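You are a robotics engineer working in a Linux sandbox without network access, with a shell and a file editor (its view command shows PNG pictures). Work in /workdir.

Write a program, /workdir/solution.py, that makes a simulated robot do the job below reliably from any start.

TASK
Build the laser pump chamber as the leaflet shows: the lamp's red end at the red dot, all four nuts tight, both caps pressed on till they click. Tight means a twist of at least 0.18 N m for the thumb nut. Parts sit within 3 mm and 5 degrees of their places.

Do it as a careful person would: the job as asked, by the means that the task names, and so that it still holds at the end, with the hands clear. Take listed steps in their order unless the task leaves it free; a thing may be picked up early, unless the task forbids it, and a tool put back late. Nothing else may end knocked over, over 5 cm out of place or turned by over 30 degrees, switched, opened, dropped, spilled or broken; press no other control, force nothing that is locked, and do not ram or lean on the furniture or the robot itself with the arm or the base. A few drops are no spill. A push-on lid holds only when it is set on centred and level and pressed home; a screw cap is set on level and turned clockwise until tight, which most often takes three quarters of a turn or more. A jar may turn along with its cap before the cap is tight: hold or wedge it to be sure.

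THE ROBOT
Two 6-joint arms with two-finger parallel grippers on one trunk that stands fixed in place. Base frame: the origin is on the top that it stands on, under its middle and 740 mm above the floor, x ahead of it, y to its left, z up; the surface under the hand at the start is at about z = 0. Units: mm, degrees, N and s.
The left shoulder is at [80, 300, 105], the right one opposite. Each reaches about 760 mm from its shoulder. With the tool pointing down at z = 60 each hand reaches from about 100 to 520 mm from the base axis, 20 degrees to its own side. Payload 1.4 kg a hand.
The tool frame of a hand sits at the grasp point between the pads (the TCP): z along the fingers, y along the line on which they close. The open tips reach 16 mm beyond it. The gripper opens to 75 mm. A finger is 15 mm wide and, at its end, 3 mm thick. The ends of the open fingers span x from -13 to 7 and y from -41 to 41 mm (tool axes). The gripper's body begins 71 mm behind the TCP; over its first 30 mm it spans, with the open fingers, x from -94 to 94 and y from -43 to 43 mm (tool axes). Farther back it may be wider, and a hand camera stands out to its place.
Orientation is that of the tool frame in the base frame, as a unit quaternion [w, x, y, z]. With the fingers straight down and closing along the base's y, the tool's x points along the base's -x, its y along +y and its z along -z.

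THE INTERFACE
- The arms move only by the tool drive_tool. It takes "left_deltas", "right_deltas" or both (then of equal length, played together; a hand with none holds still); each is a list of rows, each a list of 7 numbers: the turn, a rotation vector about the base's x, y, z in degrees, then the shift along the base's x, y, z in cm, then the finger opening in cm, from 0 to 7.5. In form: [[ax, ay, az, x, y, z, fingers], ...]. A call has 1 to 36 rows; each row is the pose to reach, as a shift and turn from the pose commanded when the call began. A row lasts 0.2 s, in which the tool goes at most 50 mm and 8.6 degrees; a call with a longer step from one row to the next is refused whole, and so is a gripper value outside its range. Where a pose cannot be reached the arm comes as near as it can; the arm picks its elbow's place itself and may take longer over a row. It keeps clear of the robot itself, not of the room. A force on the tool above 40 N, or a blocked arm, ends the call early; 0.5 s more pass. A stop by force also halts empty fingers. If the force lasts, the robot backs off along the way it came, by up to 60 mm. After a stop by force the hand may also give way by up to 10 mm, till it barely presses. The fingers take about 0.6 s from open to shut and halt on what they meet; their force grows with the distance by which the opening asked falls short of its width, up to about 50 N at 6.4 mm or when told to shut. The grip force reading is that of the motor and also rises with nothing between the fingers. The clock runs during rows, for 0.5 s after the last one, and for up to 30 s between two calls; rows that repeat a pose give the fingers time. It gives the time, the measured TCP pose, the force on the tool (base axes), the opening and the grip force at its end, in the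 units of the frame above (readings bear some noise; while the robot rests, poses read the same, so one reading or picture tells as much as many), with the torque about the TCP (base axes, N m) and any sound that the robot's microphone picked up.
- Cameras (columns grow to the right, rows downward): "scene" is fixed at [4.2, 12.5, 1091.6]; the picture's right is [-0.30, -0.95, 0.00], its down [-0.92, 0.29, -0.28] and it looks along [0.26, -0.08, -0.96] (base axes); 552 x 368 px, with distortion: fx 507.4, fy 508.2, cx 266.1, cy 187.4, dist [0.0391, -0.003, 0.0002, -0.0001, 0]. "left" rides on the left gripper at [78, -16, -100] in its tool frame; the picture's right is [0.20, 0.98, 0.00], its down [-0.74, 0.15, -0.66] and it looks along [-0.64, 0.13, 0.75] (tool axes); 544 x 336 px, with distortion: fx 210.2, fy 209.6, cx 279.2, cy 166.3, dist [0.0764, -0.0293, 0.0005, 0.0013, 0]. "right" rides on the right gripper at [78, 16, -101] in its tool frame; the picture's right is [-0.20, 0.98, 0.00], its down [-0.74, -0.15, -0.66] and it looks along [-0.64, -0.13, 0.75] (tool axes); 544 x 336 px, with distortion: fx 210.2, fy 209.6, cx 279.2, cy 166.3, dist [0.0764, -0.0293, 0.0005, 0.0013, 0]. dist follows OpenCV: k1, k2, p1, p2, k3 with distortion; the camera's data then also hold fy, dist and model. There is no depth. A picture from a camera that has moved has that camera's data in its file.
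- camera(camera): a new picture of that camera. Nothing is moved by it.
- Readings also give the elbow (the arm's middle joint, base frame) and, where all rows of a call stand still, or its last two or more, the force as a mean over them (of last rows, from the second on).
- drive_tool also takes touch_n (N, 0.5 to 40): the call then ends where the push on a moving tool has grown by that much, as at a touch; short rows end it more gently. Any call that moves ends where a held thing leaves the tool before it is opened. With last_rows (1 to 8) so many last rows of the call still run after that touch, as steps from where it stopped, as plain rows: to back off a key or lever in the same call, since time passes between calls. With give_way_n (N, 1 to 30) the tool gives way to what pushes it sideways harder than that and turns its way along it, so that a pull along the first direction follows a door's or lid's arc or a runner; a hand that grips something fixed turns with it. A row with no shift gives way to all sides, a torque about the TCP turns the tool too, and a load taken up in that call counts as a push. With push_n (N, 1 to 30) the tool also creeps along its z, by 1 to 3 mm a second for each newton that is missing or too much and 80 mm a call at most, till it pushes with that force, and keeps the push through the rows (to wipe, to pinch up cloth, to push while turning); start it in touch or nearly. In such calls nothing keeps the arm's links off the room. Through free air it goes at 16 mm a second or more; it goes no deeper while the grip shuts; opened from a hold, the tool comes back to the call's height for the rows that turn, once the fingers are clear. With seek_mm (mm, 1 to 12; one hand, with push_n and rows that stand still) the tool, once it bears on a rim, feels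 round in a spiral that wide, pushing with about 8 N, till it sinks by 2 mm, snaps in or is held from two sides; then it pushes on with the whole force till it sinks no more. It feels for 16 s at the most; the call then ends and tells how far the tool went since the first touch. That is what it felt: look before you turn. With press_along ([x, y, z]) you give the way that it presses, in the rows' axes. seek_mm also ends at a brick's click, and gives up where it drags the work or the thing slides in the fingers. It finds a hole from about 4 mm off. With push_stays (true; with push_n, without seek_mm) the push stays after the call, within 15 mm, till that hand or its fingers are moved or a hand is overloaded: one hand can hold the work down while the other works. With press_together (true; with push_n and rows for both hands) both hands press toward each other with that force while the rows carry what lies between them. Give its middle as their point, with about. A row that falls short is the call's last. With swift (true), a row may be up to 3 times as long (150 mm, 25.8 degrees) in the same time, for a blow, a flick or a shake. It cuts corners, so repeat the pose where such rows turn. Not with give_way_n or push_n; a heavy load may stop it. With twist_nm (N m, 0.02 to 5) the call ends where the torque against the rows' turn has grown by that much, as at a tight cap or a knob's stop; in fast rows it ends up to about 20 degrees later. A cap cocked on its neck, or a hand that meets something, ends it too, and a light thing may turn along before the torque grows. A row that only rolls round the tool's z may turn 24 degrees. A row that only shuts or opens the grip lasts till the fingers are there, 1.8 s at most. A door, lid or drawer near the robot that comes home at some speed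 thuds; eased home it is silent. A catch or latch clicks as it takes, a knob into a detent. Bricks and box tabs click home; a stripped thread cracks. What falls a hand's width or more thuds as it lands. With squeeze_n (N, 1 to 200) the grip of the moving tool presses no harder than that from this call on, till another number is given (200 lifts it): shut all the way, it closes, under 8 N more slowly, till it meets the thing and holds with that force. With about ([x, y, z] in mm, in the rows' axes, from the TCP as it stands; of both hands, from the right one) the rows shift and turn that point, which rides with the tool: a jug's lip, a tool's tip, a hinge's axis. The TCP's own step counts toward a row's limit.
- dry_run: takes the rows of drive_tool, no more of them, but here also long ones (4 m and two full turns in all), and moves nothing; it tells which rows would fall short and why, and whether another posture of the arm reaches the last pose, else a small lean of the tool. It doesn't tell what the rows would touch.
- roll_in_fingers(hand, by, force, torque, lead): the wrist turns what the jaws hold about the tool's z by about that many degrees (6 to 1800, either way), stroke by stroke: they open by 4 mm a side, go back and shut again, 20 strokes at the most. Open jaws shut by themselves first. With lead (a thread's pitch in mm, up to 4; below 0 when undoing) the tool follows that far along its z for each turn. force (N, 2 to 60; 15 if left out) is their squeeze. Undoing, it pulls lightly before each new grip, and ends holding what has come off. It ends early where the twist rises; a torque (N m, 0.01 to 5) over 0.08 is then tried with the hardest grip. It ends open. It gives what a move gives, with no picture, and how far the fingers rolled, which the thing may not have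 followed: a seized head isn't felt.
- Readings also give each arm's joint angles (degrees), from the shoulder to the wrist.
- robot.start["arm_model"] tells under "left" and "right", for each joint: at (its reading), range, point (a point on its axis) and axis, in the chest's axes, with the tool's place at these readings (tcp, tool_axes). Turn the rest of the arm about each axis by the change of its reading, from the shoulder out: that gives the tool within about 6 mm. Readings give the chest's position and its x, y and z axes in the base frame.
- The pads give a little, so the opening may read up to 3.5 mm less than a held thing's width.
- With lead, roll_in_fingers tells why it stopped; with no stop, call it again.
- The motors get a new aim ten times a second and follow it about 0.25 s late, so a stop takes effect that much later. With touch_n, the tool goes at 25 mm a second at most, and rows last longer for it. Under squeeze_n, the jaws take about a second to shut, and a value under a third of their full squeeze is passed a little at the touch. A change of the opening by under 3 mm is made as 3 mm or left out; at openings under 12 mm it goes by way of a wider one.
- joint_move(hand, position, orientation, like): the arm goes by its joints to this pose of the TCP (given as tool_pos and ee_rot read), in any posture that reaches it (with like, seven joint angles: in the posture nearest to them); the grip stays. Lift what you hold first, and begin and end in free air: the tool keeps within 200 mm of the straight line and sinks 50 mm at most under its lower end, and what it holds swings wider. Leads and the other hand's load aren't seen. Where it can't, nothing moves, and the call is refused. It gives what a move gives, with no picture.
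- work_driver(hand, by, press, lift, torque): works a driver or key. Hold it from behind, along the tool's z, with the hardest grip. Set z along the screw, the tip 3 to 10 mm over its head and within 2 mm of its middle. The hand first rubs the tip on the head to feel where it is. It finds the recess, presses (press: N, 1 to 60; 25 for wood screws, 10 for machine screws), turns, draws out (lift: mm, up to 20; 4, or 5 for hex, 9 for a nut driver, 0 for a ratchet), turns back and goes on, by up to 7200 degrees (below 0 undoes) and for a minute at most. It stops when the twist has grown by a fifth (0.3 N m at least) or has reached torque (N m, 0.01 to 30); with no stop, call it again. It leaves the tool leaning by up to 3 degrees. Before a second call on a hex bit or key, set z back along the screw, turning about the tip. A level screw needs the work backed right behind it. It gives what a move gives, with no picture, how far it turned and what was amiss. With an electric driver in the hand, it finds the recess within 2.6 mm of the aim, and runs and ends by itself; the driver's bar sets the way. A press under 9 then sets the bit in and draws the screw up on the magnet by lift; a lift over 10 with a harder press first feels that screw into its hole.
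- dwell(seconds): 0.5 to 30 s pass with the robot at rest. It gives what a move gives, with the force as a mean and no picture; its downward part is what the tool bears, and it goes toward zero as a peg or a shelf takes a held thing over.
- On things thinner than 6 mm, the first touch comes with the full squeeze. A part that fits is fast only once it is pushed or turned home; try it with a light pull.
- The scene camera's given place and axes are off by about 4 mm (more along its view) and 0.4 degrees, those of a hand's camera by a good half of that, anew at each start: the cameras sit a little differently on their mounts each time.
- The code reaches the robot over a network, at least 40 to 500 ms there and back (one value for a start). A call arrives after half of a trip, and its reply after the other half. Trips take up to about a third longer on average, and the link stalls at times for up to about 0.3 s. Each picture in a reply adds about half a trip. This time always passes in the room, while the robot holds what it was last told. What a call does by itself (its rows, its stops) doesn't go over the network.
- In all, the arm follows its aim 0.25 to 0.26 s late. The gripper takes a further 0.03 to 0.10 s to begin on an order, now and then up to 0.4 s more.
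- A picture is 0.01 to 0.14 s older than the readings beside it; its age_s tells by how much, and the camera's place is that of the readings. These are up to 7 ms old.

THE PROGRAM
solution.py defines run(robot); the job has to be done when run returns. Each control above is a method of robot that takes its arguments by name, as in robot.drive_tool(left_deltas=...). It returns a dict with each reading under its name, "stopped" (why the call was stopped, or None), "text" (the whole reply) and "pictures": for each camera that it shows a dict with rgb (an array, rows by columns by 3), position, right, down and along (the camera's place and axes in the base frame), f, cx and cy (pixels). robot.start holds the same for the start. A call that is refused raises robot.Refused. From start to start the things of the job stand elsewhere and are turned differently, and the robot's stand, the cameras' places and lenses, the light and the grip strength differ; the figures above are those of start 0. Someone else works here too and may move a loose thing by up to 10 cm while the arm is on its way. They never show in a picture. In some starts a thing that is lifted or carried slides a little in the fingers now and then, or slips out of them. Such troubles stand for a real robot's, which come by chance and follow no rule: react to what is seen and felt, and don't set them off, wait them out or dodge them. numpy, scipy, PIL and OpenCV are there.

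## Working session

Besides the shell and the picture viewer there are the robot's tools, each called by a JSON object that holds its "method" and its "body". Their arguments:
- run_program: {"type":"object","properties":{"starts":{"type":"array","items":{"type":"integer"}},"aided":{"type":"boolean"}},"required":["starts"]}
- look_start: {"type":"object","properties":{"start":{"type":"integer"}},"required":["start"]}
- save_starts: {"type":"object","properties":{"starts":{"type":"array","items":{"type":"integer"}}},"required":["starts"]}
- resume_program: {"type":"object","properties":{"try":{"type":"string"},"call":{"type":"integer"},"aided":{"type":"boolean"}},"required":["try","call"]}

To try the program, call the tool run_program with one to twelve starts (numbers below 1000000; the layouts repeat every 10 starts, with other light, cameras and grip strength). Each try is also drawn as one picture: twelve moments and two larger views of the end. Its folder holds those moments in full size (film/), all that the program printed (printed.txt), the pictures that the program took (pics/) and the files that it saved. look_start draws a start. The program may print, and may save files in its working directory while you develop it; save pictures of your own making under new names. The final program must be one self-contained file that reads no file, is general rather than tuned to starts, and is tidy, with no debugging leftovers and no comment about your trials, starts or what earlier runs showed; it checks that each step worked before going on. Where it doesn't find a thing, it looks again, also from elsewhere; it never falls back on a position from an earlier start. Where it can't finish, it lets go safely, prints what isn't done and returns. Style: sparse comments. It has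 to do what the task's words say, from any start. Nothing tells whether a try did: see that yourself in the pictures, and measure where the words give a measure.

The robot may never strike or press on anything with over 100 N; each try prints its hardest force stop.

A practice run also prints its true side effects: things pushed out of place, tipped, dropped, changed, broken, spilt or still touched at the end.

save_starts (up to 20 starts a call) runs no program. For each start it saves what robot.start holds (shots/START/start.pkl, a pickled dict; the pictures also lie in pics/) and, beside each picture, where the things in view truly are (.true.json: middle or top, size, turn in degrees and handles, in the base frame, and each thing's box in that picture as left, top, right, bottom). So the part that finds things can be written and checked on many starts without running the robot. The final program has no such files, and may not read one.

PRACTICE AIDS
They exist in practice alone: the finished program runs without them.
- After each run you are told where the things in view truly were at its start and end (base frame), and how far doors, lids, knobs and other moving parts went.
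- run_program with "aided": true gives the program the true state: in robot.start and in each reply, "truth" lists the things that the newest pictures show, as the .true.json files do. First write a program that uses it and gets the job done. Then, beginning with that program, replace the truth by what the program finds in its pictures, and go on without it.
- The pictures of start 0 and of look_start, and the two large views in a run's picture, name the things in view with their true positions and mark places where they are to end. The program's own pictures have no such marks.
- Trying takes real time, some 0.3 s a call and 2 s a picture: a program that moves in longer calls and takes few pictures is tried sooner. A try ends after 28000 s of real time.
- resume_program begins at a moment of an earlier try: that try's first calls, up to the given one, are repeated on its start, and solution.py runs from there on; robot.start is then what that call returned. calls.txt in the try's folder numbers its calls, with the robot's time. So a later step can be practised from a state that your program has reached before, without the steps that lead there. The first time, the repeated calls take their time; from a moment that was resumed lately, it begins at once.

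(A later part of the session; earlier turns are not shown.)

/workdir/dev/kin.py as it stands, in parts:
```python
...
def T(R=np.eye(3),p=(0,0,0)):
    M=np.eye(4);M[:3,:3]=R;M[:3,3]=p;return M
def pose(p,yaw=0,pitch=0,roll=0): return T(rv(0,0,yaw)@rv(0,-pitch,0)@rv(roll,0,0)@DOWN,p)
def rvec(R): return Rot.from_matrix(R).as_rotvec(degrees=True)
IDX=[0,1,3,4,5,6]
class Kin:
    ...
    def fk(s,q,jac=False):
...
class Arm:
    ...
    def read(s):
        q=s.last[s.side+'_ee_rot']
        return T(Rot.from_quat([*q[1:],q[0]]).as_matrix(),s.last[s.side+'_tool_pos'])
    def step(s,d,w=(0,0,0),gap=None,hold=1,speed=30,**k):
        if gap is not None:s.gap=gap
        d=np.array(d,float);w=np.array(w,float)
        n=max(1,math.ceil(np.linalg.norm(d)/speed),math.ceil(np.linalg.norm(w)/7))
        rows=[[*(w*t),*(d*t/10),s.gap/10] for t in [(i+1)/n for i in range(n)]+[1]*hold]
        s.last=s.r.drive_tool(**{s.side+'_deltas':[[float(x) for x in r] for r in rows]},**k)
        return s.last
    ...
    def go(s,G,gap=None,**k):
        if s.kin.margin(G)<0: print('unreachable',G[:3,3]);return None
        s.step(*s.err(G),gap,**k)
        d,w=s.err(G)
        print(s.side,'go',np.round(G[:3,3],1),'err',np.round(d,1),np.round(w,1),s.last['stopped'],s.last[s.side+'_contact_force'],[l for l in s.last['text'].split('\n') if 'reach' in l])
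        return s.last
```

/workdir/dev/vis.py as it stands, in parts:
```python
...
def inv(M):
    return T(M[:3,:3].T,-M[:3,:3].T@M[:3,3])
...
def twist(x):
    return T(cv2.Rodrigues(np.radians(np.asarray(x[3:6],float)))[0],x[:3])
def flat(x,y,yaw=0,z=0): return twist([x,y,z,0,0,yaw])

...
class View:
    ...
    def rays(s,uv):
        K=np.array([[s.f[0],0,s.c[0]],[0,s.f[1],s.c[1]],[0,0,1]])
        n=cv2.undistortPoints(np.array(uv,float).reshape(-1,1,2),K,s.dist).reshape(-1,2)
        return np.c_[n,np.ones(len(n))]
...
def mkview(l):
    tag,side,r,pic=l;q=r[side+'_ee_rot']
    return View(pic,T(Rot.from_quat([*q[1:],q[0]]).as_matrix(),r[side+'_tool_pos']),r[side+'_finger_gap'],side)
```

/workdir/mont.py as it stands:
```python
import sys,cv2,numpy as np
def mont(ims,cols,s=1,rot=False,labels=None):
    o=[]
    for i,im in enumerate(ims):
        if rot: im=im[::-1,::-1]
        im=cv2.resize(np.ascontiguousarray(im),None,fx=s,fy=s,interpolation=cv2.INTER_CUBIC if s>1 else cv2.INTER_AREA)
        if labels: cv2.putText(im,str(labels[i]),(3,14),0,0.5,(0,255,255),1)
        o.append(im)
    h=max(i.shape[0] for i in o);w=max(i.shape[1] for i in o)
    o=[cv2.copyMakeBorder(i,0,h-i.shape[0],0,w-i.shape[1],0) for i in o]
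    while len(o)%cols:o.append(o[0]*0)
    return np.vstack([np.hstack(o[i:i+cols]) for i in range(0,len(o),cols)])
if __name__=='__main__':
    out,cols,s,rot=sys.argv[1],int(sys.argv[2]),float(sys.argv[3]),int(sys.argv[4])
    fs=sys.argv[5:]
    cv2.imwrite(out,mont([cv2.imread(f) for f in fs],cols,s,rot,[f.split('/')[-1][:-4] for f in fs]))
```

View /workdir/v/a.png

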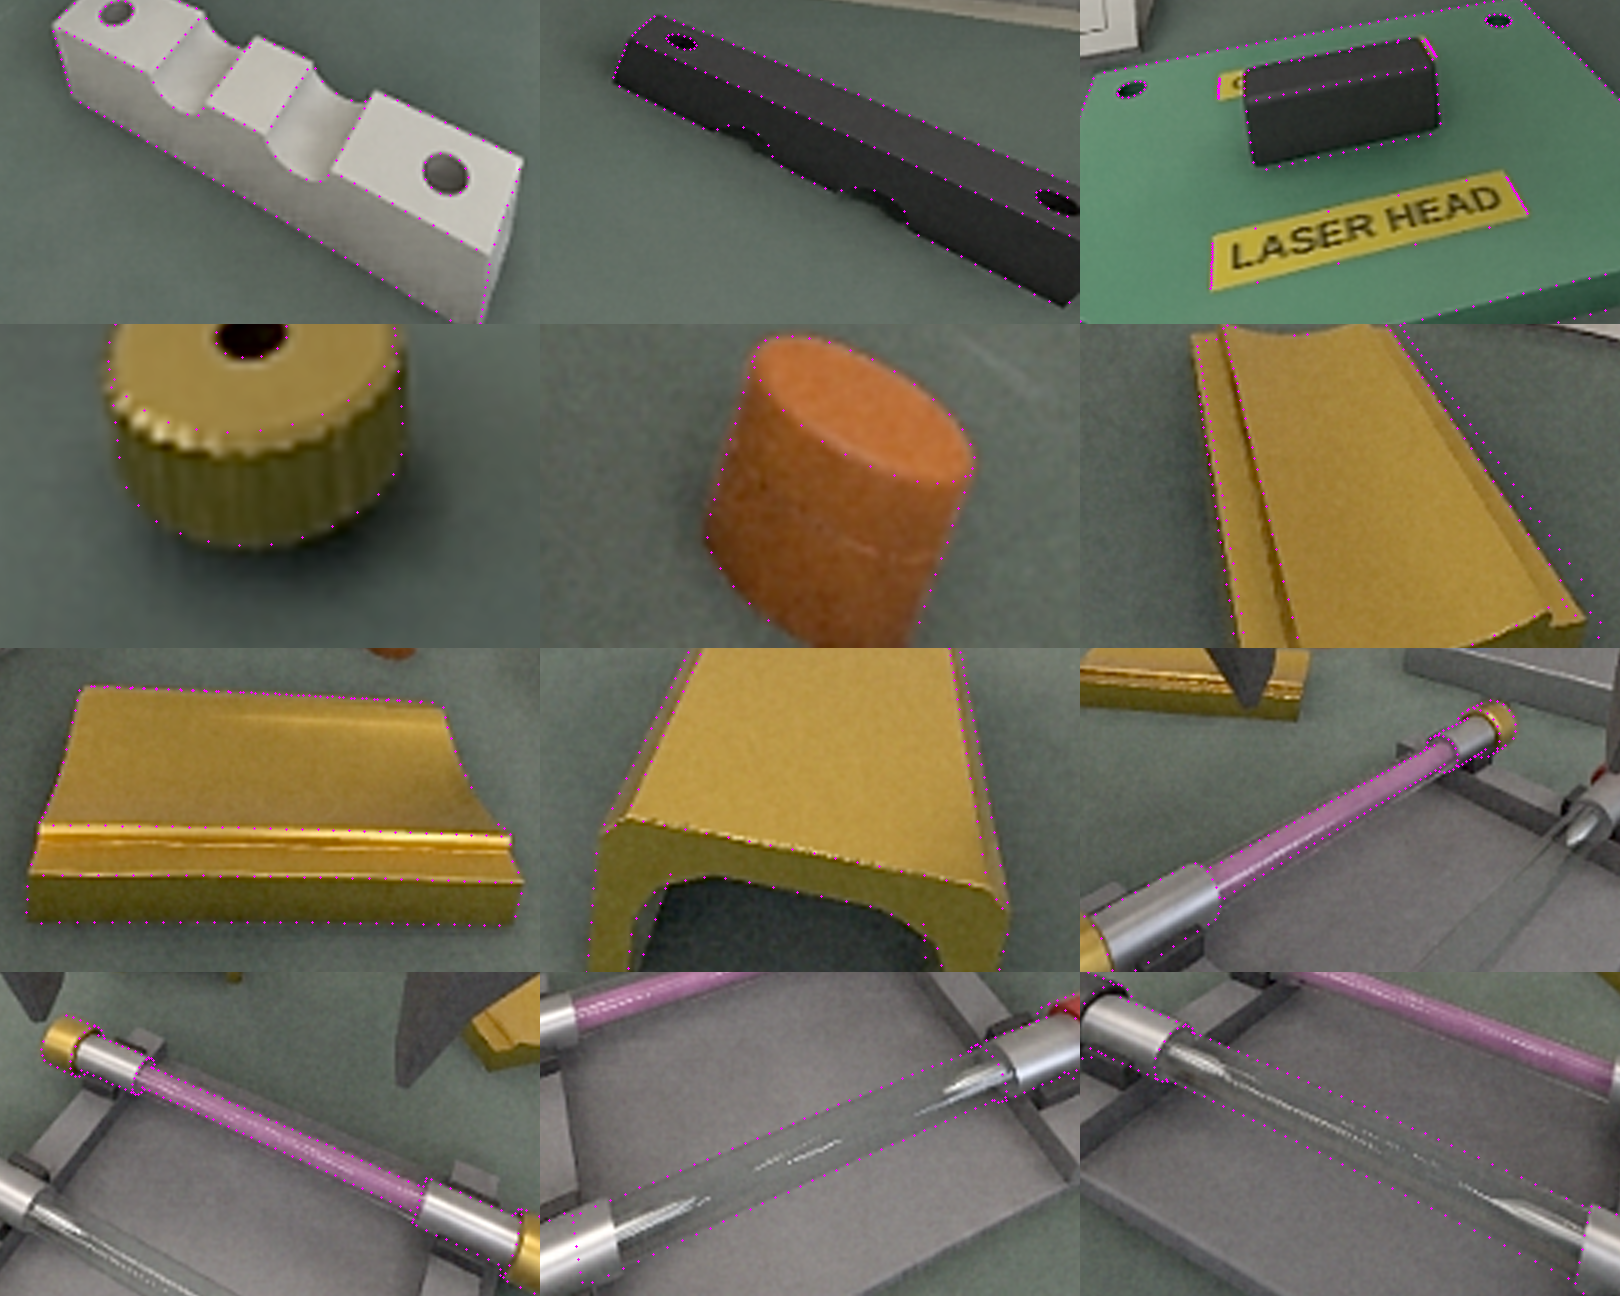

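```bash
cd /workdir
cat > /tmp/t.py <<'E'
import sys;sys.path.insert(0,'/workdir/dev');sys.path.insert(0,'/workdir')
from vis import *
import pickle
from scipy.optimize import least_squares
log=pickle.load(open('runs/004_start18/log.pkl','rb'));res=pickle.load(open('/tmp/res3.pkl','rb'))
st=pickle.load(open('shots/18/start.pkl','rb'))
for side in ('right','left'):
    k=Kin(st,side);D=[]
    for i,M in res.items():
        if log[i][1]!=side:continue
        v=mkview(log[i]);M=M.copy();M[:3,3]/=1.0098;q=np.array(log[i][2][side+'_joint angles'])[IDX];D.append((v,M,q))
    print('fk-read',np.round([np.r_[k.fk(q)[:3,3]-v.tool[:3,3],rvec(k.fk(q)[:3,:3]@v.tool[:3,:3].T)] for v,M,q in D[:5]],2))
    mount=np.mean([inv(v.tool)@v.read for v,M,q in D],0);mount[:3,:3]=Rot.from_matrix(mount[:3,:3]).as_matrix()
    for src in ('cam','tool','fk'):
      for mode in (0,1):
        def r(x,pr=True):
            B=flat(337+x[0],x[1],x[2],20.2);o=[]
            for v,M,q in D:
                F,J=k.fk(q,True)
                tool={'cam':v.read@inv(mount),'tool':v.tool,'fk':F}[src]
                dq=x[3:9].copy()
                if mode:dq+=x[15:21]*J[2]/4
                t=tool@inv(F)@k.fk(q+dq)@twist(x[9:15]);m=B@inv(M)@inv(mount)
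                o+=[*(m[:3,3]-t[:3,3]),*(rvec(m[:3,:3]@t[:3,:3].T)*4)]
            return np.r_[o,x/([30,30,2]+[8]*6+[6]*3+[1]*3+[5]*6)] if pr else np.array(o).reshape(-1,6)/[1,1,1,4,4,4]
        s=least_squares(r,np.zeros(21));print(side,src,mode,np.round(s.x,1),'\n    res',np.round(r(s.x,False).std(0),2))
E
time python3 /tmp/t.py
```

```text
fk-read [[-0.02  0.28 -0.02 -0.03  0.01  0.06]
 [-0.12 -0.26 -0.57 -0.12  0.04  0.01]
 [-0.14 -0.01  0.26 -0.09  0.05 -0.04]
 [ 0.16 -0.27  0.15 -0.02 -0.03 -0.07]
 [-0.23  0.12  0.14  0.03 -0.17  0.11]]
right cam 0 [ 0.2 -4.4 -0.   0.2  0.4 -0.2  0.2  2.8 -0.8 -0.9  4.1 -3.5 -0.3 -0.
 -0.1  0.   0.   0.   0.   0.   0. ] 
    res [0.67 0.77 0.6  0.1  0.14 0.16]
right cam 1 [-2.5 -4.6 -0.1  0.5 -1.4  0.4  0.3  2.9 -0.4 -0.7  3.9 -1.7 -0.2 -0.
 -0.1 -0.  -0.8  0.1 -0.9 -0.4 -0.2] 
    res [0.65 0.66 0.46 0.1  0.06 0.16]
right tool 0 [-0.1 -5.   0.   0.1  0.4 -0.1  0.1  2.8 -0.8 -0.8  4.  -4.  -0.3 -0.1
 -0.1  0.   0.   0.   0.   0.   0. ] 
    res [0.64 0.86 0.66 0.09 0.14 0.17]
right tool 1 [-3.1 -4.6  0.   0.5 -1.3  0.2  0.3  2.9 -0.5 -0.6  3.8 -2.1 -0.3 -0.
 -0.1 -0.  -0.7 -0.  -0.8 -0.4 -0.3] 
    res [0.62 0.75 0.51 0.08 0.07 0.17]
right fk 0 [-0.7 -4.   0.1  0.3  0.5 -0.2  0.1  2.9 -0.7 -1.   4.  -4.3 -0.3 -0.1
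 -0.1  0.   0.   0.   0.   0.   0. ] 
    res [0.65 0.76 0.65 0.11 0.16 0.15]
right fk 1 [-3.4 -4.2 -0.   0.6 -1.5  0.2  0.3  2.9 -0.3 -0.7  3.7 -2.3 -0.3 -0.1
 -0.1  0.  -0.8  0.  -0.8 -0.5 -0.1] 
    res [0.6  0.67 0.47 0.1  0.07 0.15]
fk-read [[-0.42  0.11  0.03 -0.01 -0.05 -0.03]
 [-0.    0.24 -0.12  0.03  0.03  0.  ]
 [-0.2  -0.04  0.22 -0.11 -0.01 -0.02]
 [ 0.31  0.1  -0.39  0.08  0.    0.1 ]
 [ 0.07  0.1  -0.03  0.03  0.   -0.01]]
left cam 0 [-2.1  1.8 -0.1  0.4  0.1  0.3 -0.6  2.3  2.2 -3.2  1.  -0.2  0.  -0.
 -0.1  0.   0.   0.   0.   0.   0. ] 
    res [0.65 0.7  0.62 0.13 0.17 0.15]
left cam 1 [-4.   2.   0.   0.5 -1.4  0.4 -0.4  2.3  2.5 -3.   1.2  1.7 -0.  -0.
 -0.1 -0.  -0.6 -0.  -0.8 -0.5 -0. ] 
    res [0.63 0.6  0.46 0.12 0.12 0.15]
left tool 0 [-1.4  1.2 -0.   0.3  0.   0.3 -0.5  2.2  2.3 -4.   0.6  0.2 -0.  -0.1
 -0.   0.   0.   0.   0.   0.   0. ] 
    res [0.59 0.65 0.62 0.15 0.15 0.14]
left tool 1 [-3.7  1.4  0.1  0.6 -1.6  0.7 -0.4  2.3  2.5 -3.8  0.8  1.8 -0.  -0.
 -0.1 -0.  -0.7  0.  -0.7 -0.4 -0.1] 
    res [0.57 0.56 0.44 0.15 0.11 0.14]
left fk 0 [-1.6  1.   0.   0.4  0.   0.3 -0.5  2.2  2.3 -4.   0.6  0.1 -0.1 -0.1
 -0.1  0.   0.   0.   0.   0.   0. ] 
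    res [0.63 0.58 0.59 0.13 0.19 0.15]
left fk 1 [-3.8  1.1  0.1  0.6 -1.5  0.5 -0.3  2.2  2.6 -3.7  0.8  2.2 -0.1 -0.1
 -0.1  0.  -0.7 -0.  -0.9 -0.4  0.1] 
    res [0.57 0.49 0.41 0.13 0.14 0.14]
real	0m7.980s
user	0m8.020s
sys	0m0.118s
```

```bash
cd /workdir; cat > solution.py <<'E'
import sys;sys.path.insert(0,'/workdir/dev')
from kin import *
import pickle,io,contextlib
def run(robot):
    A=Arm(robot,'right');L=Arm(robot,'left')
    log=[]
    def shot(a,tag):
        r=robot.camera(camera=a.side);log.append((tag,a.side,{k:v for k,v in a.last.items() if k!='pictures'},dict(r['pictures'][a.side],truth=r.get('truth'))));return r
    def view(a,tag,p,yaw=0,pit=0,roll=0):
        with contextlib.redirect_stdout(io.StringIO()):r=a.go(pose(p,yaw,pit,roll),hold=2)
        if r: shot(a,tag)
        else: print('unreach',p)
    for a,s in ((A,-1),(L,1)):
        view(a,'table',(385,s*280,118),0,3)
        view(a,'table',(225,s*260,140),0,-3)
        view(a,'table',(225,s*130,135),0,0)
        for p,yaw,pit in [((335,s*54,115),0,3),((335,s*40,114),s*40,0),((335,s*80,115),-s*90,8),((345,0,115),-s*45,12),((420,s*60,125),-s*20,12),((320,s*20,112),0,0)]:
            view(a,'base',p,yaw,pit)
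        view(a,'table',(430,s*220,130),0,15)
        view(a,'gap',(540,s*130,260),-s*15,55)
        for g in (55,35,18,6):
            a.step((0,0,0),gap=g,hold=3);shot(a,'gap')
        a.step((0,0,0),gap=75,hold=3)
        view(a,'table',(430,s*260,130),0,15)
        view(a,'table',(330,s*340,125),0,0)
    pickle.dump((dict(robot.start),log),open('log.pkl','wb'))
E
```

```text
(no output)
```

{"method": "run_program", "body": {"starts": [0,1,2,3,4,5,6,17,18,19], "aided": true}}

```text
start 0: the program ran to its end; ended at 100 s after 70 calls; force stops 0; side effects: none; picture: runs/005_start0/film.png
truly, at the start (base frame, mm): tube saddle middle [202.0, -166.0, 12.0], turned -84.0 degrees; tube clamp middle [298.0, -282.0, 9.0], turned -78.0 degrees; tube saddle middle [279.0, -215.0, 12.0], turned -84.0 degrees; tube clamp middle [265.0, -351.0, 9.0], turned -87.0 degrees; flat reflector middle [442.0, 209.0, 7.0], turned -14.0 degrees; arched reflector middle [441.0, 345.0, 15.0], turned -6.0 degrees; laser rod middle [331.0, 272.0, 20.0], turned -111.0 degrees; arc lamp middle [286.0, 289.0, 20.0], turned -111.0 degrees; chamber cover middle [449.0, -284.0, 13.0], turned -91.0 degrees; thumb nut middle [451.0, 44.0, 8.0], turned -65.0 degrees; thumb nut middle [485.0, -23.0, 8.0], turned -90.0 degrees; thumb nut middle [365.0, -160.0, 8.0], turned -78.0 degrees; thumb nut middle [422.0, -155.0, 8.0], turned -119.0 degrees; blue port cap middle [448.0, 90.0, 11.0], turned -98.0 degrees; orange port cap middle [443.0, 134.0, 11.0], turned -112.0 degrees; tube rest middle [309.0, 281.0, 10.0], turned -111.0 degrees
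truly, at the end (base frame, mm): tube saddle middle [202.0, -166.0, 12.0], turned -84.0 degrees; tube clamp middle [298.0, -282.0, 9.0], turned -78.0 degrees; tube saddle middle [279.0, -215.0, 12.0], turned -84.0 degrees; tube clamp middle [265.0, -351.0, 9.0], turned -87.0 degrees; flat reflector middle [442.0, 209.0, 7.0], turned -14.0 degrees; arched reflector middle [441.0, 345.0, 15.0], turned -6.0 degrees; laser rod middle [331.0, 272.0, 20.0], turned -111.0 degrees; arc lamp middle [286.0, 289.0, 20.0], turned -111.0 degrees; chamber cover middle [449.0, -284.0, 13.0], turned -91.0 degrees; thumb nut middle [451.0, 44.0, 8.0], turned -65.0 degrees; thumb nut middle [485.0, -23.0, 8.0], turned -90.0 degrees; thumb nut middle [365.0, -160.0, 8.0], turned -78.0 degrees; thumb nut middle [422.0, -155.0, 8.0], turned -119.0 degrees; blue port cap middle [448.0, 90.0, 11.0], turned -98.0 degrees; orange port cap middle [443.0, 134.0, 11.0], turned -112.0 degrees; tube rest middle [309.0, 281.0, 10.0], turned -111.0 degrees

start 1: the program ran to its end; ended at 94 s after 70 calls; force stops 0; side effects: none; picture: runs/005_start1/film.png
truly, at the start (base frame, mm): tube saddle middle [288.0, -216.0, 12.0], turned -84.0 degrees; tube clamp middle [289.0, -325.0, 9.0], turned -94.0 degrees; tube saddle middle [254.0, -273.0, 12.0], turned -111.0 degrees; tube clamp middle [258.0, -400.0, 9.0], turned -68.0 degrees; flat reflector middle [437.0, 137.0, 7.0], turned 3.0 degrees; arched reflector middle [530.0, 231.0, 15.0], turned -9.0 degrees; laser rod middle [304.0, 209.0, 20.0], turned -108.0 degrees; arc lamp middle [259.0, 224.0, 20.0], turned -108.0 degrees; chamber cover middle [449.0, -347.0, 13.0], turned -106.0 degrees; thumb nut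 middle [460.0, -18.0, 8.0], turned -95.0 degrees; thumb nut middle [440.0, -71.0, 8.0], turned -102.0 degrees; thumb nut middle [478.0, -129.0, 8.0], turned -79.0 degrees; thumb nut middle [437.0, -205.0, 8.0], turned -104.0 degrees; blue port cap middle [456.0, 51.0, 11.0], turned -84.0 degrees; orange port cap middle [492.0, 27.0, 11.0], turned -101.0 degrees; tube rest middle [282.0, 216.0, 10.0], turned -108.0 degrees
truly, at the end (base frame, mm): tube saddle middle [288.0, -216.0, 12.0], turned -84.0 degrees; tube clamp middle [289.0, -325.0, 9.0], turned -94.0 degrees; tube saddle middle [254.0, -273.0, 12.0], turned -111.0 degrees; tube clamp middle [258.0, -400.0, 9.0], turned -68.0 degrees; flat reflector middle [437.0, 137.0, 7.0], turned 3.0 degrees; arched reflector middle [530.0, 231.0, 15.0], turned -9.0 degrees; laser rod middle [304.0, 209.0, 20.0], turned -108.0 degrees; arc lamp middle [259.0, 224.0, 20.0], turned -108.0 degrees; chamber cover middle [449.0, -347.0, 13.0], turned -106.0 degrees; thumb nut middle [460.0, -18.0, 8.0], turned -95.0 degrees; thumb nut middle [440.0, -71.0, 8.0], turned -102.0 degrees; thumb nut middle [478.0, -129.0, 8.0], turned -79.0 degrees; thumb nut middle [437.0, -205.0, 8.0], turned -104.0 degrees; blue port cap middle [456.0, 51.0, 11.0], turned -84.0 degrees; orange port cap middle [492.0, 27.0, 11.0], turned -101.0 degrees; tube rest middle [282.0, 216.0, 10.0], turned -108.0 degrees

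start 2: the program ran to its end; ended at 80 s after 70 calls; force stops 0; side effects: none; picture: runs/005_start2/film.png
truly, at the start (base frame, mm): tube saddle middle [297.0, -221.0, 12.0], turned -92.0 degrees; tube clamp middle [425.0, -228.0, 9.0], turned -107.0 degrees; tube saddle middle [264.0, -285.0, 12.0], turned -90.0 degrees; tube clamp middle [344.0, -345.0, 9.0], turned -82.0 degrees; flat reflector middle [454.0, 124.0, 7.0], turned -1.0 degrees; arched reflector middle [348.0, 282.0, 15.0], turned 7.0 degrees; laser rod middle [227.0, 99.0, 20.0], turned -97.0 degrees; arc lamp middle [179.0, 105.0, 20.0], turned -97.0 degrees; chamber cover middle [464.0, -337.0, 13.0], turned -87.0 degrees; thumb nut middle [452.0, 15.0, 8.0], turned -70.0 degrees; thumb nut middle [462.0, -47.0, 8.0], turned -96.0 degrees; thumb nut middle [452.0, -108.0, 8.0], turned -124.0 degrees; thumb nut middle [495.0, -159.0, 8.0], turned -70.0 degrees; blue port cap middle [351.0, 141.0, 11.0], turned -69.0 degrees; orange port cap middle [499.0, 59.0, 11.0], turned -110.0 degrees; push knob middle [383.0, 500.0, 9.0], turned -90.0 degrees
truly, at the end (base frame, mm): tube saddle middle [297.0, -221.0, 12.0], turned -92.0 degrees; tube clamp middle [425.0, -228.0, 9.0], turned -107.0 degrees; tube saddle middle [264.0, -285.0, 12.0], turned -90.0 degrees; tube clamp middle [344.0, -345.0, 9.0], turned -82.0 degrees; flat reflector middle [454.0, 124.0, 7.0], turned -1.0 degrees; arched reflector middle [348.0, 282.0, 15.0], turned 7.0 degrees; laser rod middle [227.0, 99.0, 20.0], turned -97.0 degrees; arc lamp middle [179.0, 105.0, 20.0], turned -97.0 degrees; chamber cover middle [464.0, -337.0, 13.0], turned -87.0 degrees; thumb nut middle [452.0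, 15.0, 8.0], turned -70.0 degrees; thumb nut middle [462.0, -47.0, 8.0], turned -96.0 degrees; thumb nut middle [452.0, -108.0, 8.0], turned -124.0 degrees; thumb nut middle [495.0, -159.0, 8.0], turned -70.0 degrees; blue port cap middle [351.0, 141.0, 11.0], turned -69.0 degrees; orange port cap middle [499.0, 59.0, 11.0], turned -110.0 degrees; push knob middle [333.0, 500.0, 9.0], turned -90.0 degrees

start 3: the program ran to its end; ended at 92 s after 70 calls; force stops 0; side effects: none; picture: runs/005_start3/film.png
truly, at the start (base frame, mm): tube saddle middle [203.0, -182.0, 12.0], turned -92.0 degrees; tube clamp middle [254.0, -247.0, 9.0], turned -91.0 degrees; tube saddle middle [335.0, -167.0, 12.0], turned -99.0 degrees; tube clamp middle [260.0, -315.0, 9.0], turned -84.0 degrees; flat reflector middle [440.0, 180.0, 7.0], turned 0.0 degrees; arched reflector middle [467.0, 283.0, 15.0], turned 29.0 degrees; laser rod middle [329.0, 296.0, 20.0], turned -74.0 degrees; arc lamp middle [283.0, 283.0, 20.0], turned -74.0 degrees; chamber cover middle [444.0, -307.0, 13.0], turned -104.0 degrees; thumb nut middle [452.0, 48.0, 8.0], turned -88.0 degrees; thumb nut middle [492.0, 3.0, 8.0], turned -103.0 degrees; thumb nut middle [428.0, -85.0, 8.0], turned -79.0 degrees; thumb nut middle [441.0, -150.0, 8.0], turned -81.0 degrees; blue port cap middle [421.0, 112.0, 11.0], turned -103.0 degrees; orange port cap middle [484.0, 122.0, 11.0], turned -94.0 degrees; tube rest middle [307.0, 290.0, 10.0], turned -74.0 degrees
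truly, at the end (base frame, mm): tube saddle middle [203.0, -182.0, 12.0], turned -92.0 degrees; tube clamp middle [254.0, -247.0, 9.0], turned -91.0 degrees; tube saddle middle [335.0, -167.0, 12.0], turned -99.0 degrees; tube clamp middle [260.0, -315.0, 9.0], turned -84.0 degrees; flat reflector middle [440.0, 180.0, 7.0], turned 0.0 degrees; arched reflector middle [467.0, 283.0, 15.0], turned 29.0 degrees; laser rod middle [329.0, 296.0, 20.0], turned -74.0 degrees; arc lamp middle [283.0, 283.0, 20.0], turned -74.0 degrees; chamber cover middle [444.0, -307.0, 13.0], turned -104.0 degrees; thumb nut middle [452.0, 48.0, 8.0], turned -88.0 degrees; thumb nut middle [492.0, 3.0, 8.0], turned -103.0 degrees; thumb nut middle [428.0, -85.0, 8.0], turned -79.0 degrees; thumb nut middle [441.0, -150.0, 8.0], turned -81.0 degrees; blue port cap middle [421.0, 112.0, 11.0], turned -103.0 degrees; orange port cap middle [484.0, 122.0, 11.0], turned -94.0 degrees; tube rest middle [307.0, 290.0, 10.0], turned -74.0 degrees

start 4: the program ran to its end; ended at 80 s after 70 calls; force stops 0; side effects: none; picture: runs/005_start4/film.png
truly, at the start (base frame, mm): tube saddle middle [351.0, -218.0, 12.0], turned -78.0 degrees; tube clamp middle [353.0, -285.0, 9.0], turned -119.0 degrees; tube saddle middle [221.0, -204.0, 12.0], turned -102.0 degrees; tube clamp middle [339.0, -387.0, 9.0], turned -125.0 degrees; flat reflector middle [450.0, 139.0, 7.0], turned 15.0 degrees; arched reflector middle [450.0, 241.0, 15.0], turned 1.0 degrees; laser rod middle [315.0, 233.0, 20.0], turned -115.0 degrees; arc lamp middle [272.0, 253.0, 20.0], turned -115.0 degrees; chamber cover middle [463.0, -335.0, 13.0], turned -90.0 degrees; thumb nut middle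 [447.0, 7.0, 8.0], turned -75.0 degrees; thumb nut middle [490.0, -48.0, 8.0], turned -117.0 degrees; thumb nut middle [493.0, -95.0, 8.0], turned -80.0 degrees; thumb nut middle [465.0, -206.0, 8.0], turned -115.0 degrees; blue port cap middle [490.0, 15.0, 11.0], turned -76.0 degrees; orange port cap middle [436.0, 65.0, 11.0], turned -104.0 degrees; tube rest middle [294.0, 242.0, 10.0], turned -115.0 degrees
truly, at the end (base frame, mm): tube saddle middle [351.0, -218.0, 12.0], turned -78.0 degrees; tube clamp middle [353.0, -285.0, 9.0], turned -119.0 degrees; tube saddle middle [221.0, -204.0, 12.0], turned -102.0 degrees; tube clamp middle [339.0, -387.0, 9.0], turned -125.0 degrees; flat reflector middle [450.0, 139.0, 7.0], turned 15.0 degrees; arched reflector middle [450.0, 241.0, 15.0], turned 1.0 degrees; laser rod middle [315.0, 233.0, 20.0], turned -115.0 degrees; arc lamp middle [272.0, 253.0, 20.0], turned -115.0 degrees; chamber cover middle [463.0, -335.0, 13.0], turned -90.0 degrees; thumb nut middle [447.0, 7.0, 8.0], turned -75.0 degrees; thumb nut middle [490.0, -48.0, 8.0], turned -117.0 degrees; thumb nut middle [493.0, -95.0, 8.0], turned -80.0 degrees; thumb nut middle [465.0, -206.0, 8.0], turned -115.0 degrees; blue port cap middle [490.0, 15.0, 11.0], turned -76.0 degrees; orange port cap middle [436.0, 65.0, 11.0], turned -104.0 degrees; tube rest middle [294.0, 242.0, 10.0], turned -115.0 degrees

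start 5: the program ran to its end; ended at 81 s after 70 calls; force stops 0; side effects: none; picture: runs/005_start5/film.png
truly, at the start (base frame, mm): tube saddle middle [187.0, -206.0, 12.0], turned -98.0 degrees; tube clamp middle [242.0, -333.0, 9.0], turned -83.0 degrees; tube saddle middle [314.0, -238.0, 12.0], turned -65.0 degrees; tube clamp middle [318.0, -404.0, 9.0], turned -88.0 degrees; flat reflector middle [436.0, 147.0, 7.0], turned 0.0 degrees; arched reflector middle [517.0, 225.0, 15.0], turned -10.0 degrees; laser rod middle [313.0, 214.0, 20.0], turned -117.0 degrees; arc lamp middle [270.0, 235.0, 20.0], turned -117.0 degrees; chamber cover middle [451.0, -302.0, 13.0], turned -93.0 degrees; thumb nut middle [491.0, -91.0, 8.0], turned -106.0 degrees; thumb nut middle [462.0, -17.0, 8.0], turned -118.0 degrees; thumb nut middle [432.0, -95.0, 8.0], turned -75.0 degrees; thumb nut middle [440.0, -201.0, 8.0], turned -117.0 degrees; blue port cap middle [454.0, 69.0, 11.0], turned -120.0 degrees; orange port cap middle [503.0, 57.0, 11.0], turned -94.0 degrees; tube rest middle [292.0, 224.0, 10.0], turned -117.0 degrees
truly, at the end (base frame, mm): tube saddle middle [187.0, -206.0, 12.0], turned -98.0 degrees; tube clamp middle [242.0, -333.0, 9.0], turned -83.0 degrees; tube saddle middle [314.0, -238.0, 12.0], turned -65.0 degrees; tube clamp middle [318.0, -404.0, 9.0], turned -88.0 degrees; flat reflector middle [436.0, 147.0, 7.0], turned 0.0 degrees; arched reflector middle [517.0, 225.0, 15.0], turned -10.0 degrees; laser rod middle [313.0, 214.0, 20.0], turned -117.0 degrees; arc lamp middle [270.0, 235.0, 20.0], turned -117.0 degrees; chamber cover middle [451.0, -302.0, 13.0], turned -93.0 degrees; thumb nut middle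 [491.0, -91.0, 8.0], turned -106.0 degrees; thumb nut middle [462.0, -17.0, 8.0], turned -118.0 degrees; thumb nut middle [432.0, -95.0, 8.0], turned -75.0 degrees; thumb nut middle [440.0, -201.0, 8.0], turned -117.0 degrees; blue port cap middle [454.0, 69.0, 11.0], turned -120.0 degrees; orange port cap middle [503.0, 57.0, 11.0], turned -94.0 degrees; tube rest middle [292.0, 224.0, 10.0], turned -117.0 degrees

start 6: the program ran to its end; ended at 86 s after 70 calls; force stops 0; side effects: none; picture: runs/005_start6/film.png
truly, at the start (base frame, mm): tube saddle middle [320.0, -170.0, 12.0], turned -93.0 degrees; tube clamp middle [295.0, -278.0, 9.0], turned -85.0 degrees; tube saddle middle [210.0, -212.0, 12.0], turned -124.0 degrees; tube clamp middle [367.0, -342.0, 9.0], turned -71.0 degrees; flat reflector middle [446.0, 197.0, 7.0], turned -6.0 degrees; arched reflector middle [473.0, 306.0, 15.0], turned 25.0 degrees; laser rod middle [349.0, 215.0, 20.0], turned -93.0 degrees; arc lamp middle [301.0, 217.0, 20.0], turned -93.0 degrees; chamber cover middle [437.0, -233.0, 13.0], turned -89.0 degrees; thumb nut middle [450.0, 51.0, 8.0], turned -85.0 degrees; thumb nut middle [467.0, -2.0, 8.0], turned -56.0 degrees; thumb nut middle [477.0, -83.0, 8.0], turned -68.0 degrees; thumb nut middle [434.0, -134.0, 8.0], turned -99.0 degrees; blue port cap middle [449.0, 110.0, 11.0], turned -83.0 degrees; orange port cap middle [491.0, 75.0, 11.0], turned -79.0 degrees; tube rest middle [325.0, 216.0, 10.0], turned -93.0 degrees
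truly, at the end (base frame, mm): tube saddle middle [320.0, -170.0, 12.0], turned -93.0 degrees; tube clamp middle [295.0, -278.0, 9.0], turned -85.0 degrees; tube saddle middle [210.0, -212.0, 12.0], turned -124.0 degrees; tube clamp middle [367.0, -342.0, 9.0], turned -71.0 degrees; flat reflector middle [446.0, 197.0, 7.0], turned -6.0 degrees; arched reflector middle [473.0, 306.0, 15.0], turned 25.0 degrees; laser rod middle [349.0, 215.0, 20.0], turned -93.0 degrees; arc lamp middle [301.0, 217.0, 20.0], turned -93.0 degrees; chamber cover middle [437.0, -233.0, 13.0], turned -89.0 degrees; thumb nut middle [450.0, 51.0, 8.0], turned -85.0 degrees; thumb nut middle [467.0, -2.0, 8.0], turned -56.0 degrees; thumb nut middle [477.0, -83.0, 8.0], turned -68.0 degrees; thumb nut middle [434.0, -134.0, 8.0], turned -99.0 degrees; blue port cap middle [449.0, 110.0, 11.0], turned -83.0 degrees; orange port cap middle [491.0, 75.0, 11.0], turned -79.0 degrees; tube rest middle [325.0, 216.0, 10.0], turned -93.0 degrees

start 17: the program ran to its end; ended at 77 s after 70 calls; force stops 0; side effects: none; picture: runs/005_start17/film.png
truly, at the start (base frame, mm): tube saddle middle [312.0, -180.0, 12.0], turned -81.0 degrees; tube clamp middle [291.0, -273.0, 9.0], turned -88.0 degrees; tube saddle middle [268.0, -238.0, 12.0], turned -90.0 degrees; tube clamp middle [385.0, -353.0, 9.0], turned -110.0 degrees; flat reflector middle [420.0, 181.0, 7.0], turned -24.0 degrees; arched reflector middle [447.0, 324.0, 15.0], turned 13.0 degrees; laser rod middle [326.0, 286.0, 20.0], turned -90.0 degrees; arc lamp middle [278.0, 286.0, 20.0], turned -90.0 degrees; chamber cover middle [449.0, -236.0, 13.0], turned -88.0 degrees; thumb nut middle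 [484.0, 56.0, 8.0], turned -69.0 degrees; thumb nut middle [423.0, 6.0, 8.0], turned -92.0 degrees; thumb nut middle [471.0, -9.0, 8.0], turned -124.0 degrees; thumb nut middle [469.0, -77.0, 8.0], turned -97.0 degrees; blue port cap middle [421.0, 71.0, 11.0], turned -97.0 degrees; orange port cap middle [486.0, 103.0, 11.0], turned -81.0 degrees; tube rest middle [303.0, 286.0, 10.0], turned -90.0 degrees
truly, at the end (base frame, mm): tube saddle middle [312.0, -180.0, 12.0], turned -81.0 degrees; tube clamp middle [291.0, -273.0, 9.0], turned -88.0 degrees; tube saddle middle [268.0, -238.0, 12.0], turned -90.0 degrees; tube clamp middle [385.0, -353.0, 9.0], turned -110.0 degrees; flat reflector middle [420.0, 181.0, 7.0], turned -24.0 degrees; arched reflector middle [447.0, 324.0, 15.0], turned 13.0 degrees; laser rod middle [326.0, 286.0, 20.0], turned -90.0 degrees; arc lamp middle [278.0, 286.0, 20.0], turned -90.0 degrees; chamber cover middle [449.0, -236.0, 13.0], turned -88.0 degrees; thumb nut middle [484.0, 56.0, 8.0], turned -69.0 degrees; thumb nut middle [423.0, 6.0, 8.0], turned -92.0 degrees; thumb nut middle [471.0, -9.0, 8.0], turned -124.0 degrees; thumb nut middle [469.0, -77.0, 8.0], turned -97.0 degrees; blue port cap middle [421.0, 71.0, 11.0], turned -97.0 degrees; orange port cap middle [486.0, 103.0, 11.0], turned -81.0 degrees; tube rest middle [303.0, 286.0, 10.0], turned -90.0 degrees

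start 18: the program ran to its end; ended at 114 s after 70 calls; force stops 0; side effects: none; picture: runs/005_start18/film.png
truly, at the start (base frame, mm): tube saddle middle [206.0, -105.0, 12.0], turned -109.0 degrees; tube clamp middle [349.0, -267.0, 9.0], turned -113.0 degrees; tube saddle middle [235.0, -182.0, 12.0], turned -101.0 degrees; tube clamp middle [335.0, -345.0, 9.0], turned -122.0 degrees; flat reflector middle [449.0, 198.0, 7.0], turned 28.0 degrees; arched reflector middle [461.0, 327.0, 15.0], turned 5.0 degrees; laser rod middle [339.0, 270.0, 20.0], turned -104.0 degrees; arc lamp middle [292.0, 281.0, 20.0], turned -104.0 degrees; chamber cover middle [471.0, -267.0, 13.0], turned -90.0 degrees; thumb nut middle [496.0, 6.0, 8.0], turned -105.0 degrees; thumb nut middle [437.0, -11.0, 8.0], turned -92.0 degrees; thumb nut middle [468.0, -58.0, 8.0], turned -82.0 degrees; thumb nut middle [353.0, -170.0, 8.0], turned -58.0 degrees; blue port cap middle [434.0, 41.0, 11.0], turned -105.0 degrees; orange port cap middle [442.0, 112.0, 11.0], turned -99.0 degrees; tube rest middle [316.0, 275.0, 10.0], turned -104.0 degrees
truly, at the end (base frame, mm): tube saddle middle [206.0, -105.0, 12.0], turned -109.0 degrees; tube clamp middle [349.0, -267.0, 9.0], turned -113.0 degrees; tube saddle middle [235.0, -182.0, 12.0], turned -101.0 degrees; tube clamp middle [335.0, -345.0, 9.0], turned -122.0 degrees; flat reflector middle [449.0, 198.0, 7.0], turned 28.0 degrees; arched reflector middle [461.0, 327.0, 15.0], turned 5.0 degrees; laser rod middle [339.0, 270.0, 20.0], turned -104.0 degrees; arc lamp middle [292.0, 281.0, 20.0], turned -104.0 degrees; chamber cover middle [471.0, -267.0, 13.0], turned -90.0 degrees; thumb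 nut middle [496.0, 6.0, 8.0], turned -105.0 degrees; thumb nut middle [437.0, -11.0, 8.0], turned -92.0 degrees; thumb nut middle [468.0, -58.0, 8.0], turned -82.0 degrees; thumb nut middle [353.0, -170.0, 8.0], turned -58.0 degrees; blue port cap middle [434.0, 41.0, 11.0], turned -105.0 degrees; orange port cap middle [442.0, 112.0, 11.0], turned -99.0 degrees; tube rest middle [316.0, 275.0, 10.0], turned -104.0 degrees

start 19: the program ran to its end; ended at 91 s after 70 calls; force stops 0; side effects: none; picture: runs/005_start19/film.png
truly, at the start (base frame, mm): tube saddle middle [357.0, -171.0, 12.0], turned -89.0 degrees; tube clamp middle [229.0, -139.0, 9.0], turned -101.0 degrees; tube saddle middle [215.0, -216.0, 12.0], turned -102.0 degrees; tube clamp middle [281.0, -339.0, 9.0], turned -97.0 degrees; flat reflector middle [459.0, 193.0, 7.0], turned -31.0 degrees; arched reflector middle [468.0, 321.0, 15.0], turned -38.0 degrees; laser rod middle [347.0, 280.0, 20.0], turned -86.0 degrees; arc lamp middle [299.0, 277.0, 20.0], turned -86.0 degrees; chamber cover middle [455.0, -291.0, 13.0], turned -85.0 degrees; thumb nut middle [493.0, -30.0, 8.0], turned -87.0 degrees; thumb nut middle [449.0, 48.0, 8.0], turned -121.0 degrees; thumb nut middle [486.0, -76.0, 8.0], turned -105.0 degrees; thumb nut middle [434.0, -87.0, 8.0], turned -70.0 degrees; blue port cap middle [353.0, 164.0, 11.0], turned -92.0 degrees; orange port cap middle [496.0, 120.0, 11.0], turned -96.0 degrees; tube rest middle [324.0, 279.0, 10.0], turned -86.0 degrees
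truly, at the end (base frame, mm): tube saddle middle [357.0, -171.0, 12.0], turned -89.0 degrees; tube clamp middle [229.0, -139.0, 9.0], turned -101.0 degrees; tube saddle middle [215.0, -216.0, 12.0], turned -102.0 degrees; tube clamp middle [281.0, -339.0, 9.0], turned -97.0 degrees; flat reflector middle [459.0, 193.0, 7.0], turned -31.0 degrees; arched reflector middle [468.0, 321.0, 15.0], turned -38.0 degrees; laser rod middle [347.0, 280.0, 20.0], turned -86.0 degrees; arc lamp middle [299.0, 277.0, 20.0], turned -86.0 degrees; chamber cover middle [455.0, -291.0, 13.0], turned -85.0 degrees; thumb nut middle [493.0, -30.0, 8.0], turned -87.0 degrees; thumb nut middle [449.0, 48.0, 8.0], turned -121.0 degrees; thumb nut middle [486.0, -76.0, 8.0], turned -105.0 degrees; thumb nut middle [434.0, -87.0, 8.0], turned -70.0 degrees; blue port cap middle [353.0, 164.0, 11.0], turned -92.0 degrees; orange port cap middle [496.0, 120.0, 11.0], turned -96.0 degrees; tube rest middle [324.0, 279.0, 10.0], turned -86.0 degrees
```

```bash
cd /workdir; cat > /tmp/t.py <<'E'
import sys;sys.path.insert(0,'/workdir/dev');sys.path.insert(0,'/workdir')
from vis import *
import pickle
from mont import mont
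np.set_printoptions(suppress=True,linewidth=200)
S=[0,1,2,3,4,5,6,17,18,19]
L={s:pickle.load(open(f'runs/005_start{s}/log.pkl','rb'))[1] for s in S}
MOUNT=T(Rot.from_matrix([[-.2030,-.7390,-.6425],[.9792,-.1532,-.1332],[.0011,-.6561,.7547]]).as_matrix(),(78,16,-100))
MIR=np.diag([1,-1,1,1.]);FL=np.diag([-1,1,1,1.])
v=mkview([l for l in L[18] if l[0]=='gap'][0])
def ray(uv):return MOUNT[:3,:3]@v.rays([uv])[0]
o=MOUNT[:3,3]
def z21(p):return (np.array(p)+.5)/2.1-.5+[90,100]
def z43(p):return (np.array(p)+.5)/4.3-.5+[100,130]
def tri(a,b,s):
    A=np.c_[ray(z21(a)),-ray(z21(b))];t=np.linalg.lstsq(A,[0,s*37.5,0],rcond=None)[0];return o+ray(z21(a))*t[0]-[0,s*37.5,0],t[0]
for n,a,b,s in [('Atip',(266,92),(380,71),-1),('Aknee',(104,280),(272,256),-1),('Acor',(42,382),(243,362),-1),('Btip',(513,47),(388,71),1),('Bknee',(722,213),(497,242),1),('Bcor',(765,262),(510,294),1)]:print(n,tri(a,b,s))
for p,s in [((508,62),-1),((535,110),-1),((548,215),-1),((563,520),-1),((997,0),1),((1008,110),1),((1122,592),1),((315,462),-1),((1185,355),1)]:
    r=ray(z43(p));t=(s*37.5-o[1])/r[1];print(p,o+r*t-[0,s*37.5,0],t)
cv2.imwrite('v/a.png',mont([[l for l in L[s] if l[0]=='gap'][k][3]['rgb'][90:,60:500,::-1] for s,k in ((18,0),(18,3),(18,5),(0,0),(17,8),(4,9))],3,1.2))
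E
python3 /tmp/t.py
```

```text
Atip (array([ 6.60715421, -4.46795555, 17.29482309]), np.float64(142.1229821522466))
Aknee (array([  6.39823504, -25.35067301, -46.58537557]), np.float64(96.83834608361126))
Acor (array([  6.98637086, -25.40937196, -66.85317699]), np.float64(81.17284338222689))
Btip (array([ 7.70389059, -1.79746075, 16.04586534]), np.float64(130.0996805713648))
Bknee (array([  7.94141887,  20.02475701, -49.70636753]), np.float64(77.41040350006244))
Bcor (array([  9.10366475,  20.25353793, -60.04888179]), np.float64(68.82805271087318))
(508, 62) [10.75920887  0.          9.62542979] 133.07111292416755
(535, 110) [ 0.81286823  0.         10.68660586] 140.26105345746004
(548, 215) [-10.73965816   0.          -0.96548843] 138.8883835138273
(563, 520) [-35.80135856   0.         -36.65687441] 128.05163302157706
(997, 0) [-12.0616779    0.          38.74027359] 159.6829453344435
(1008, 110) [-31.90985444   0.          32.25028014] 167.5347385093743
(1122, 592) [-61.97553627   0.         -41.35024888] 131.30334389861105
(315, 462) [ 15.15816408   0.         -56.98056369] 79.97970540708091
(1185, 355) [  7.58065551   0.         -51.52986562] 78.94117029697253
```

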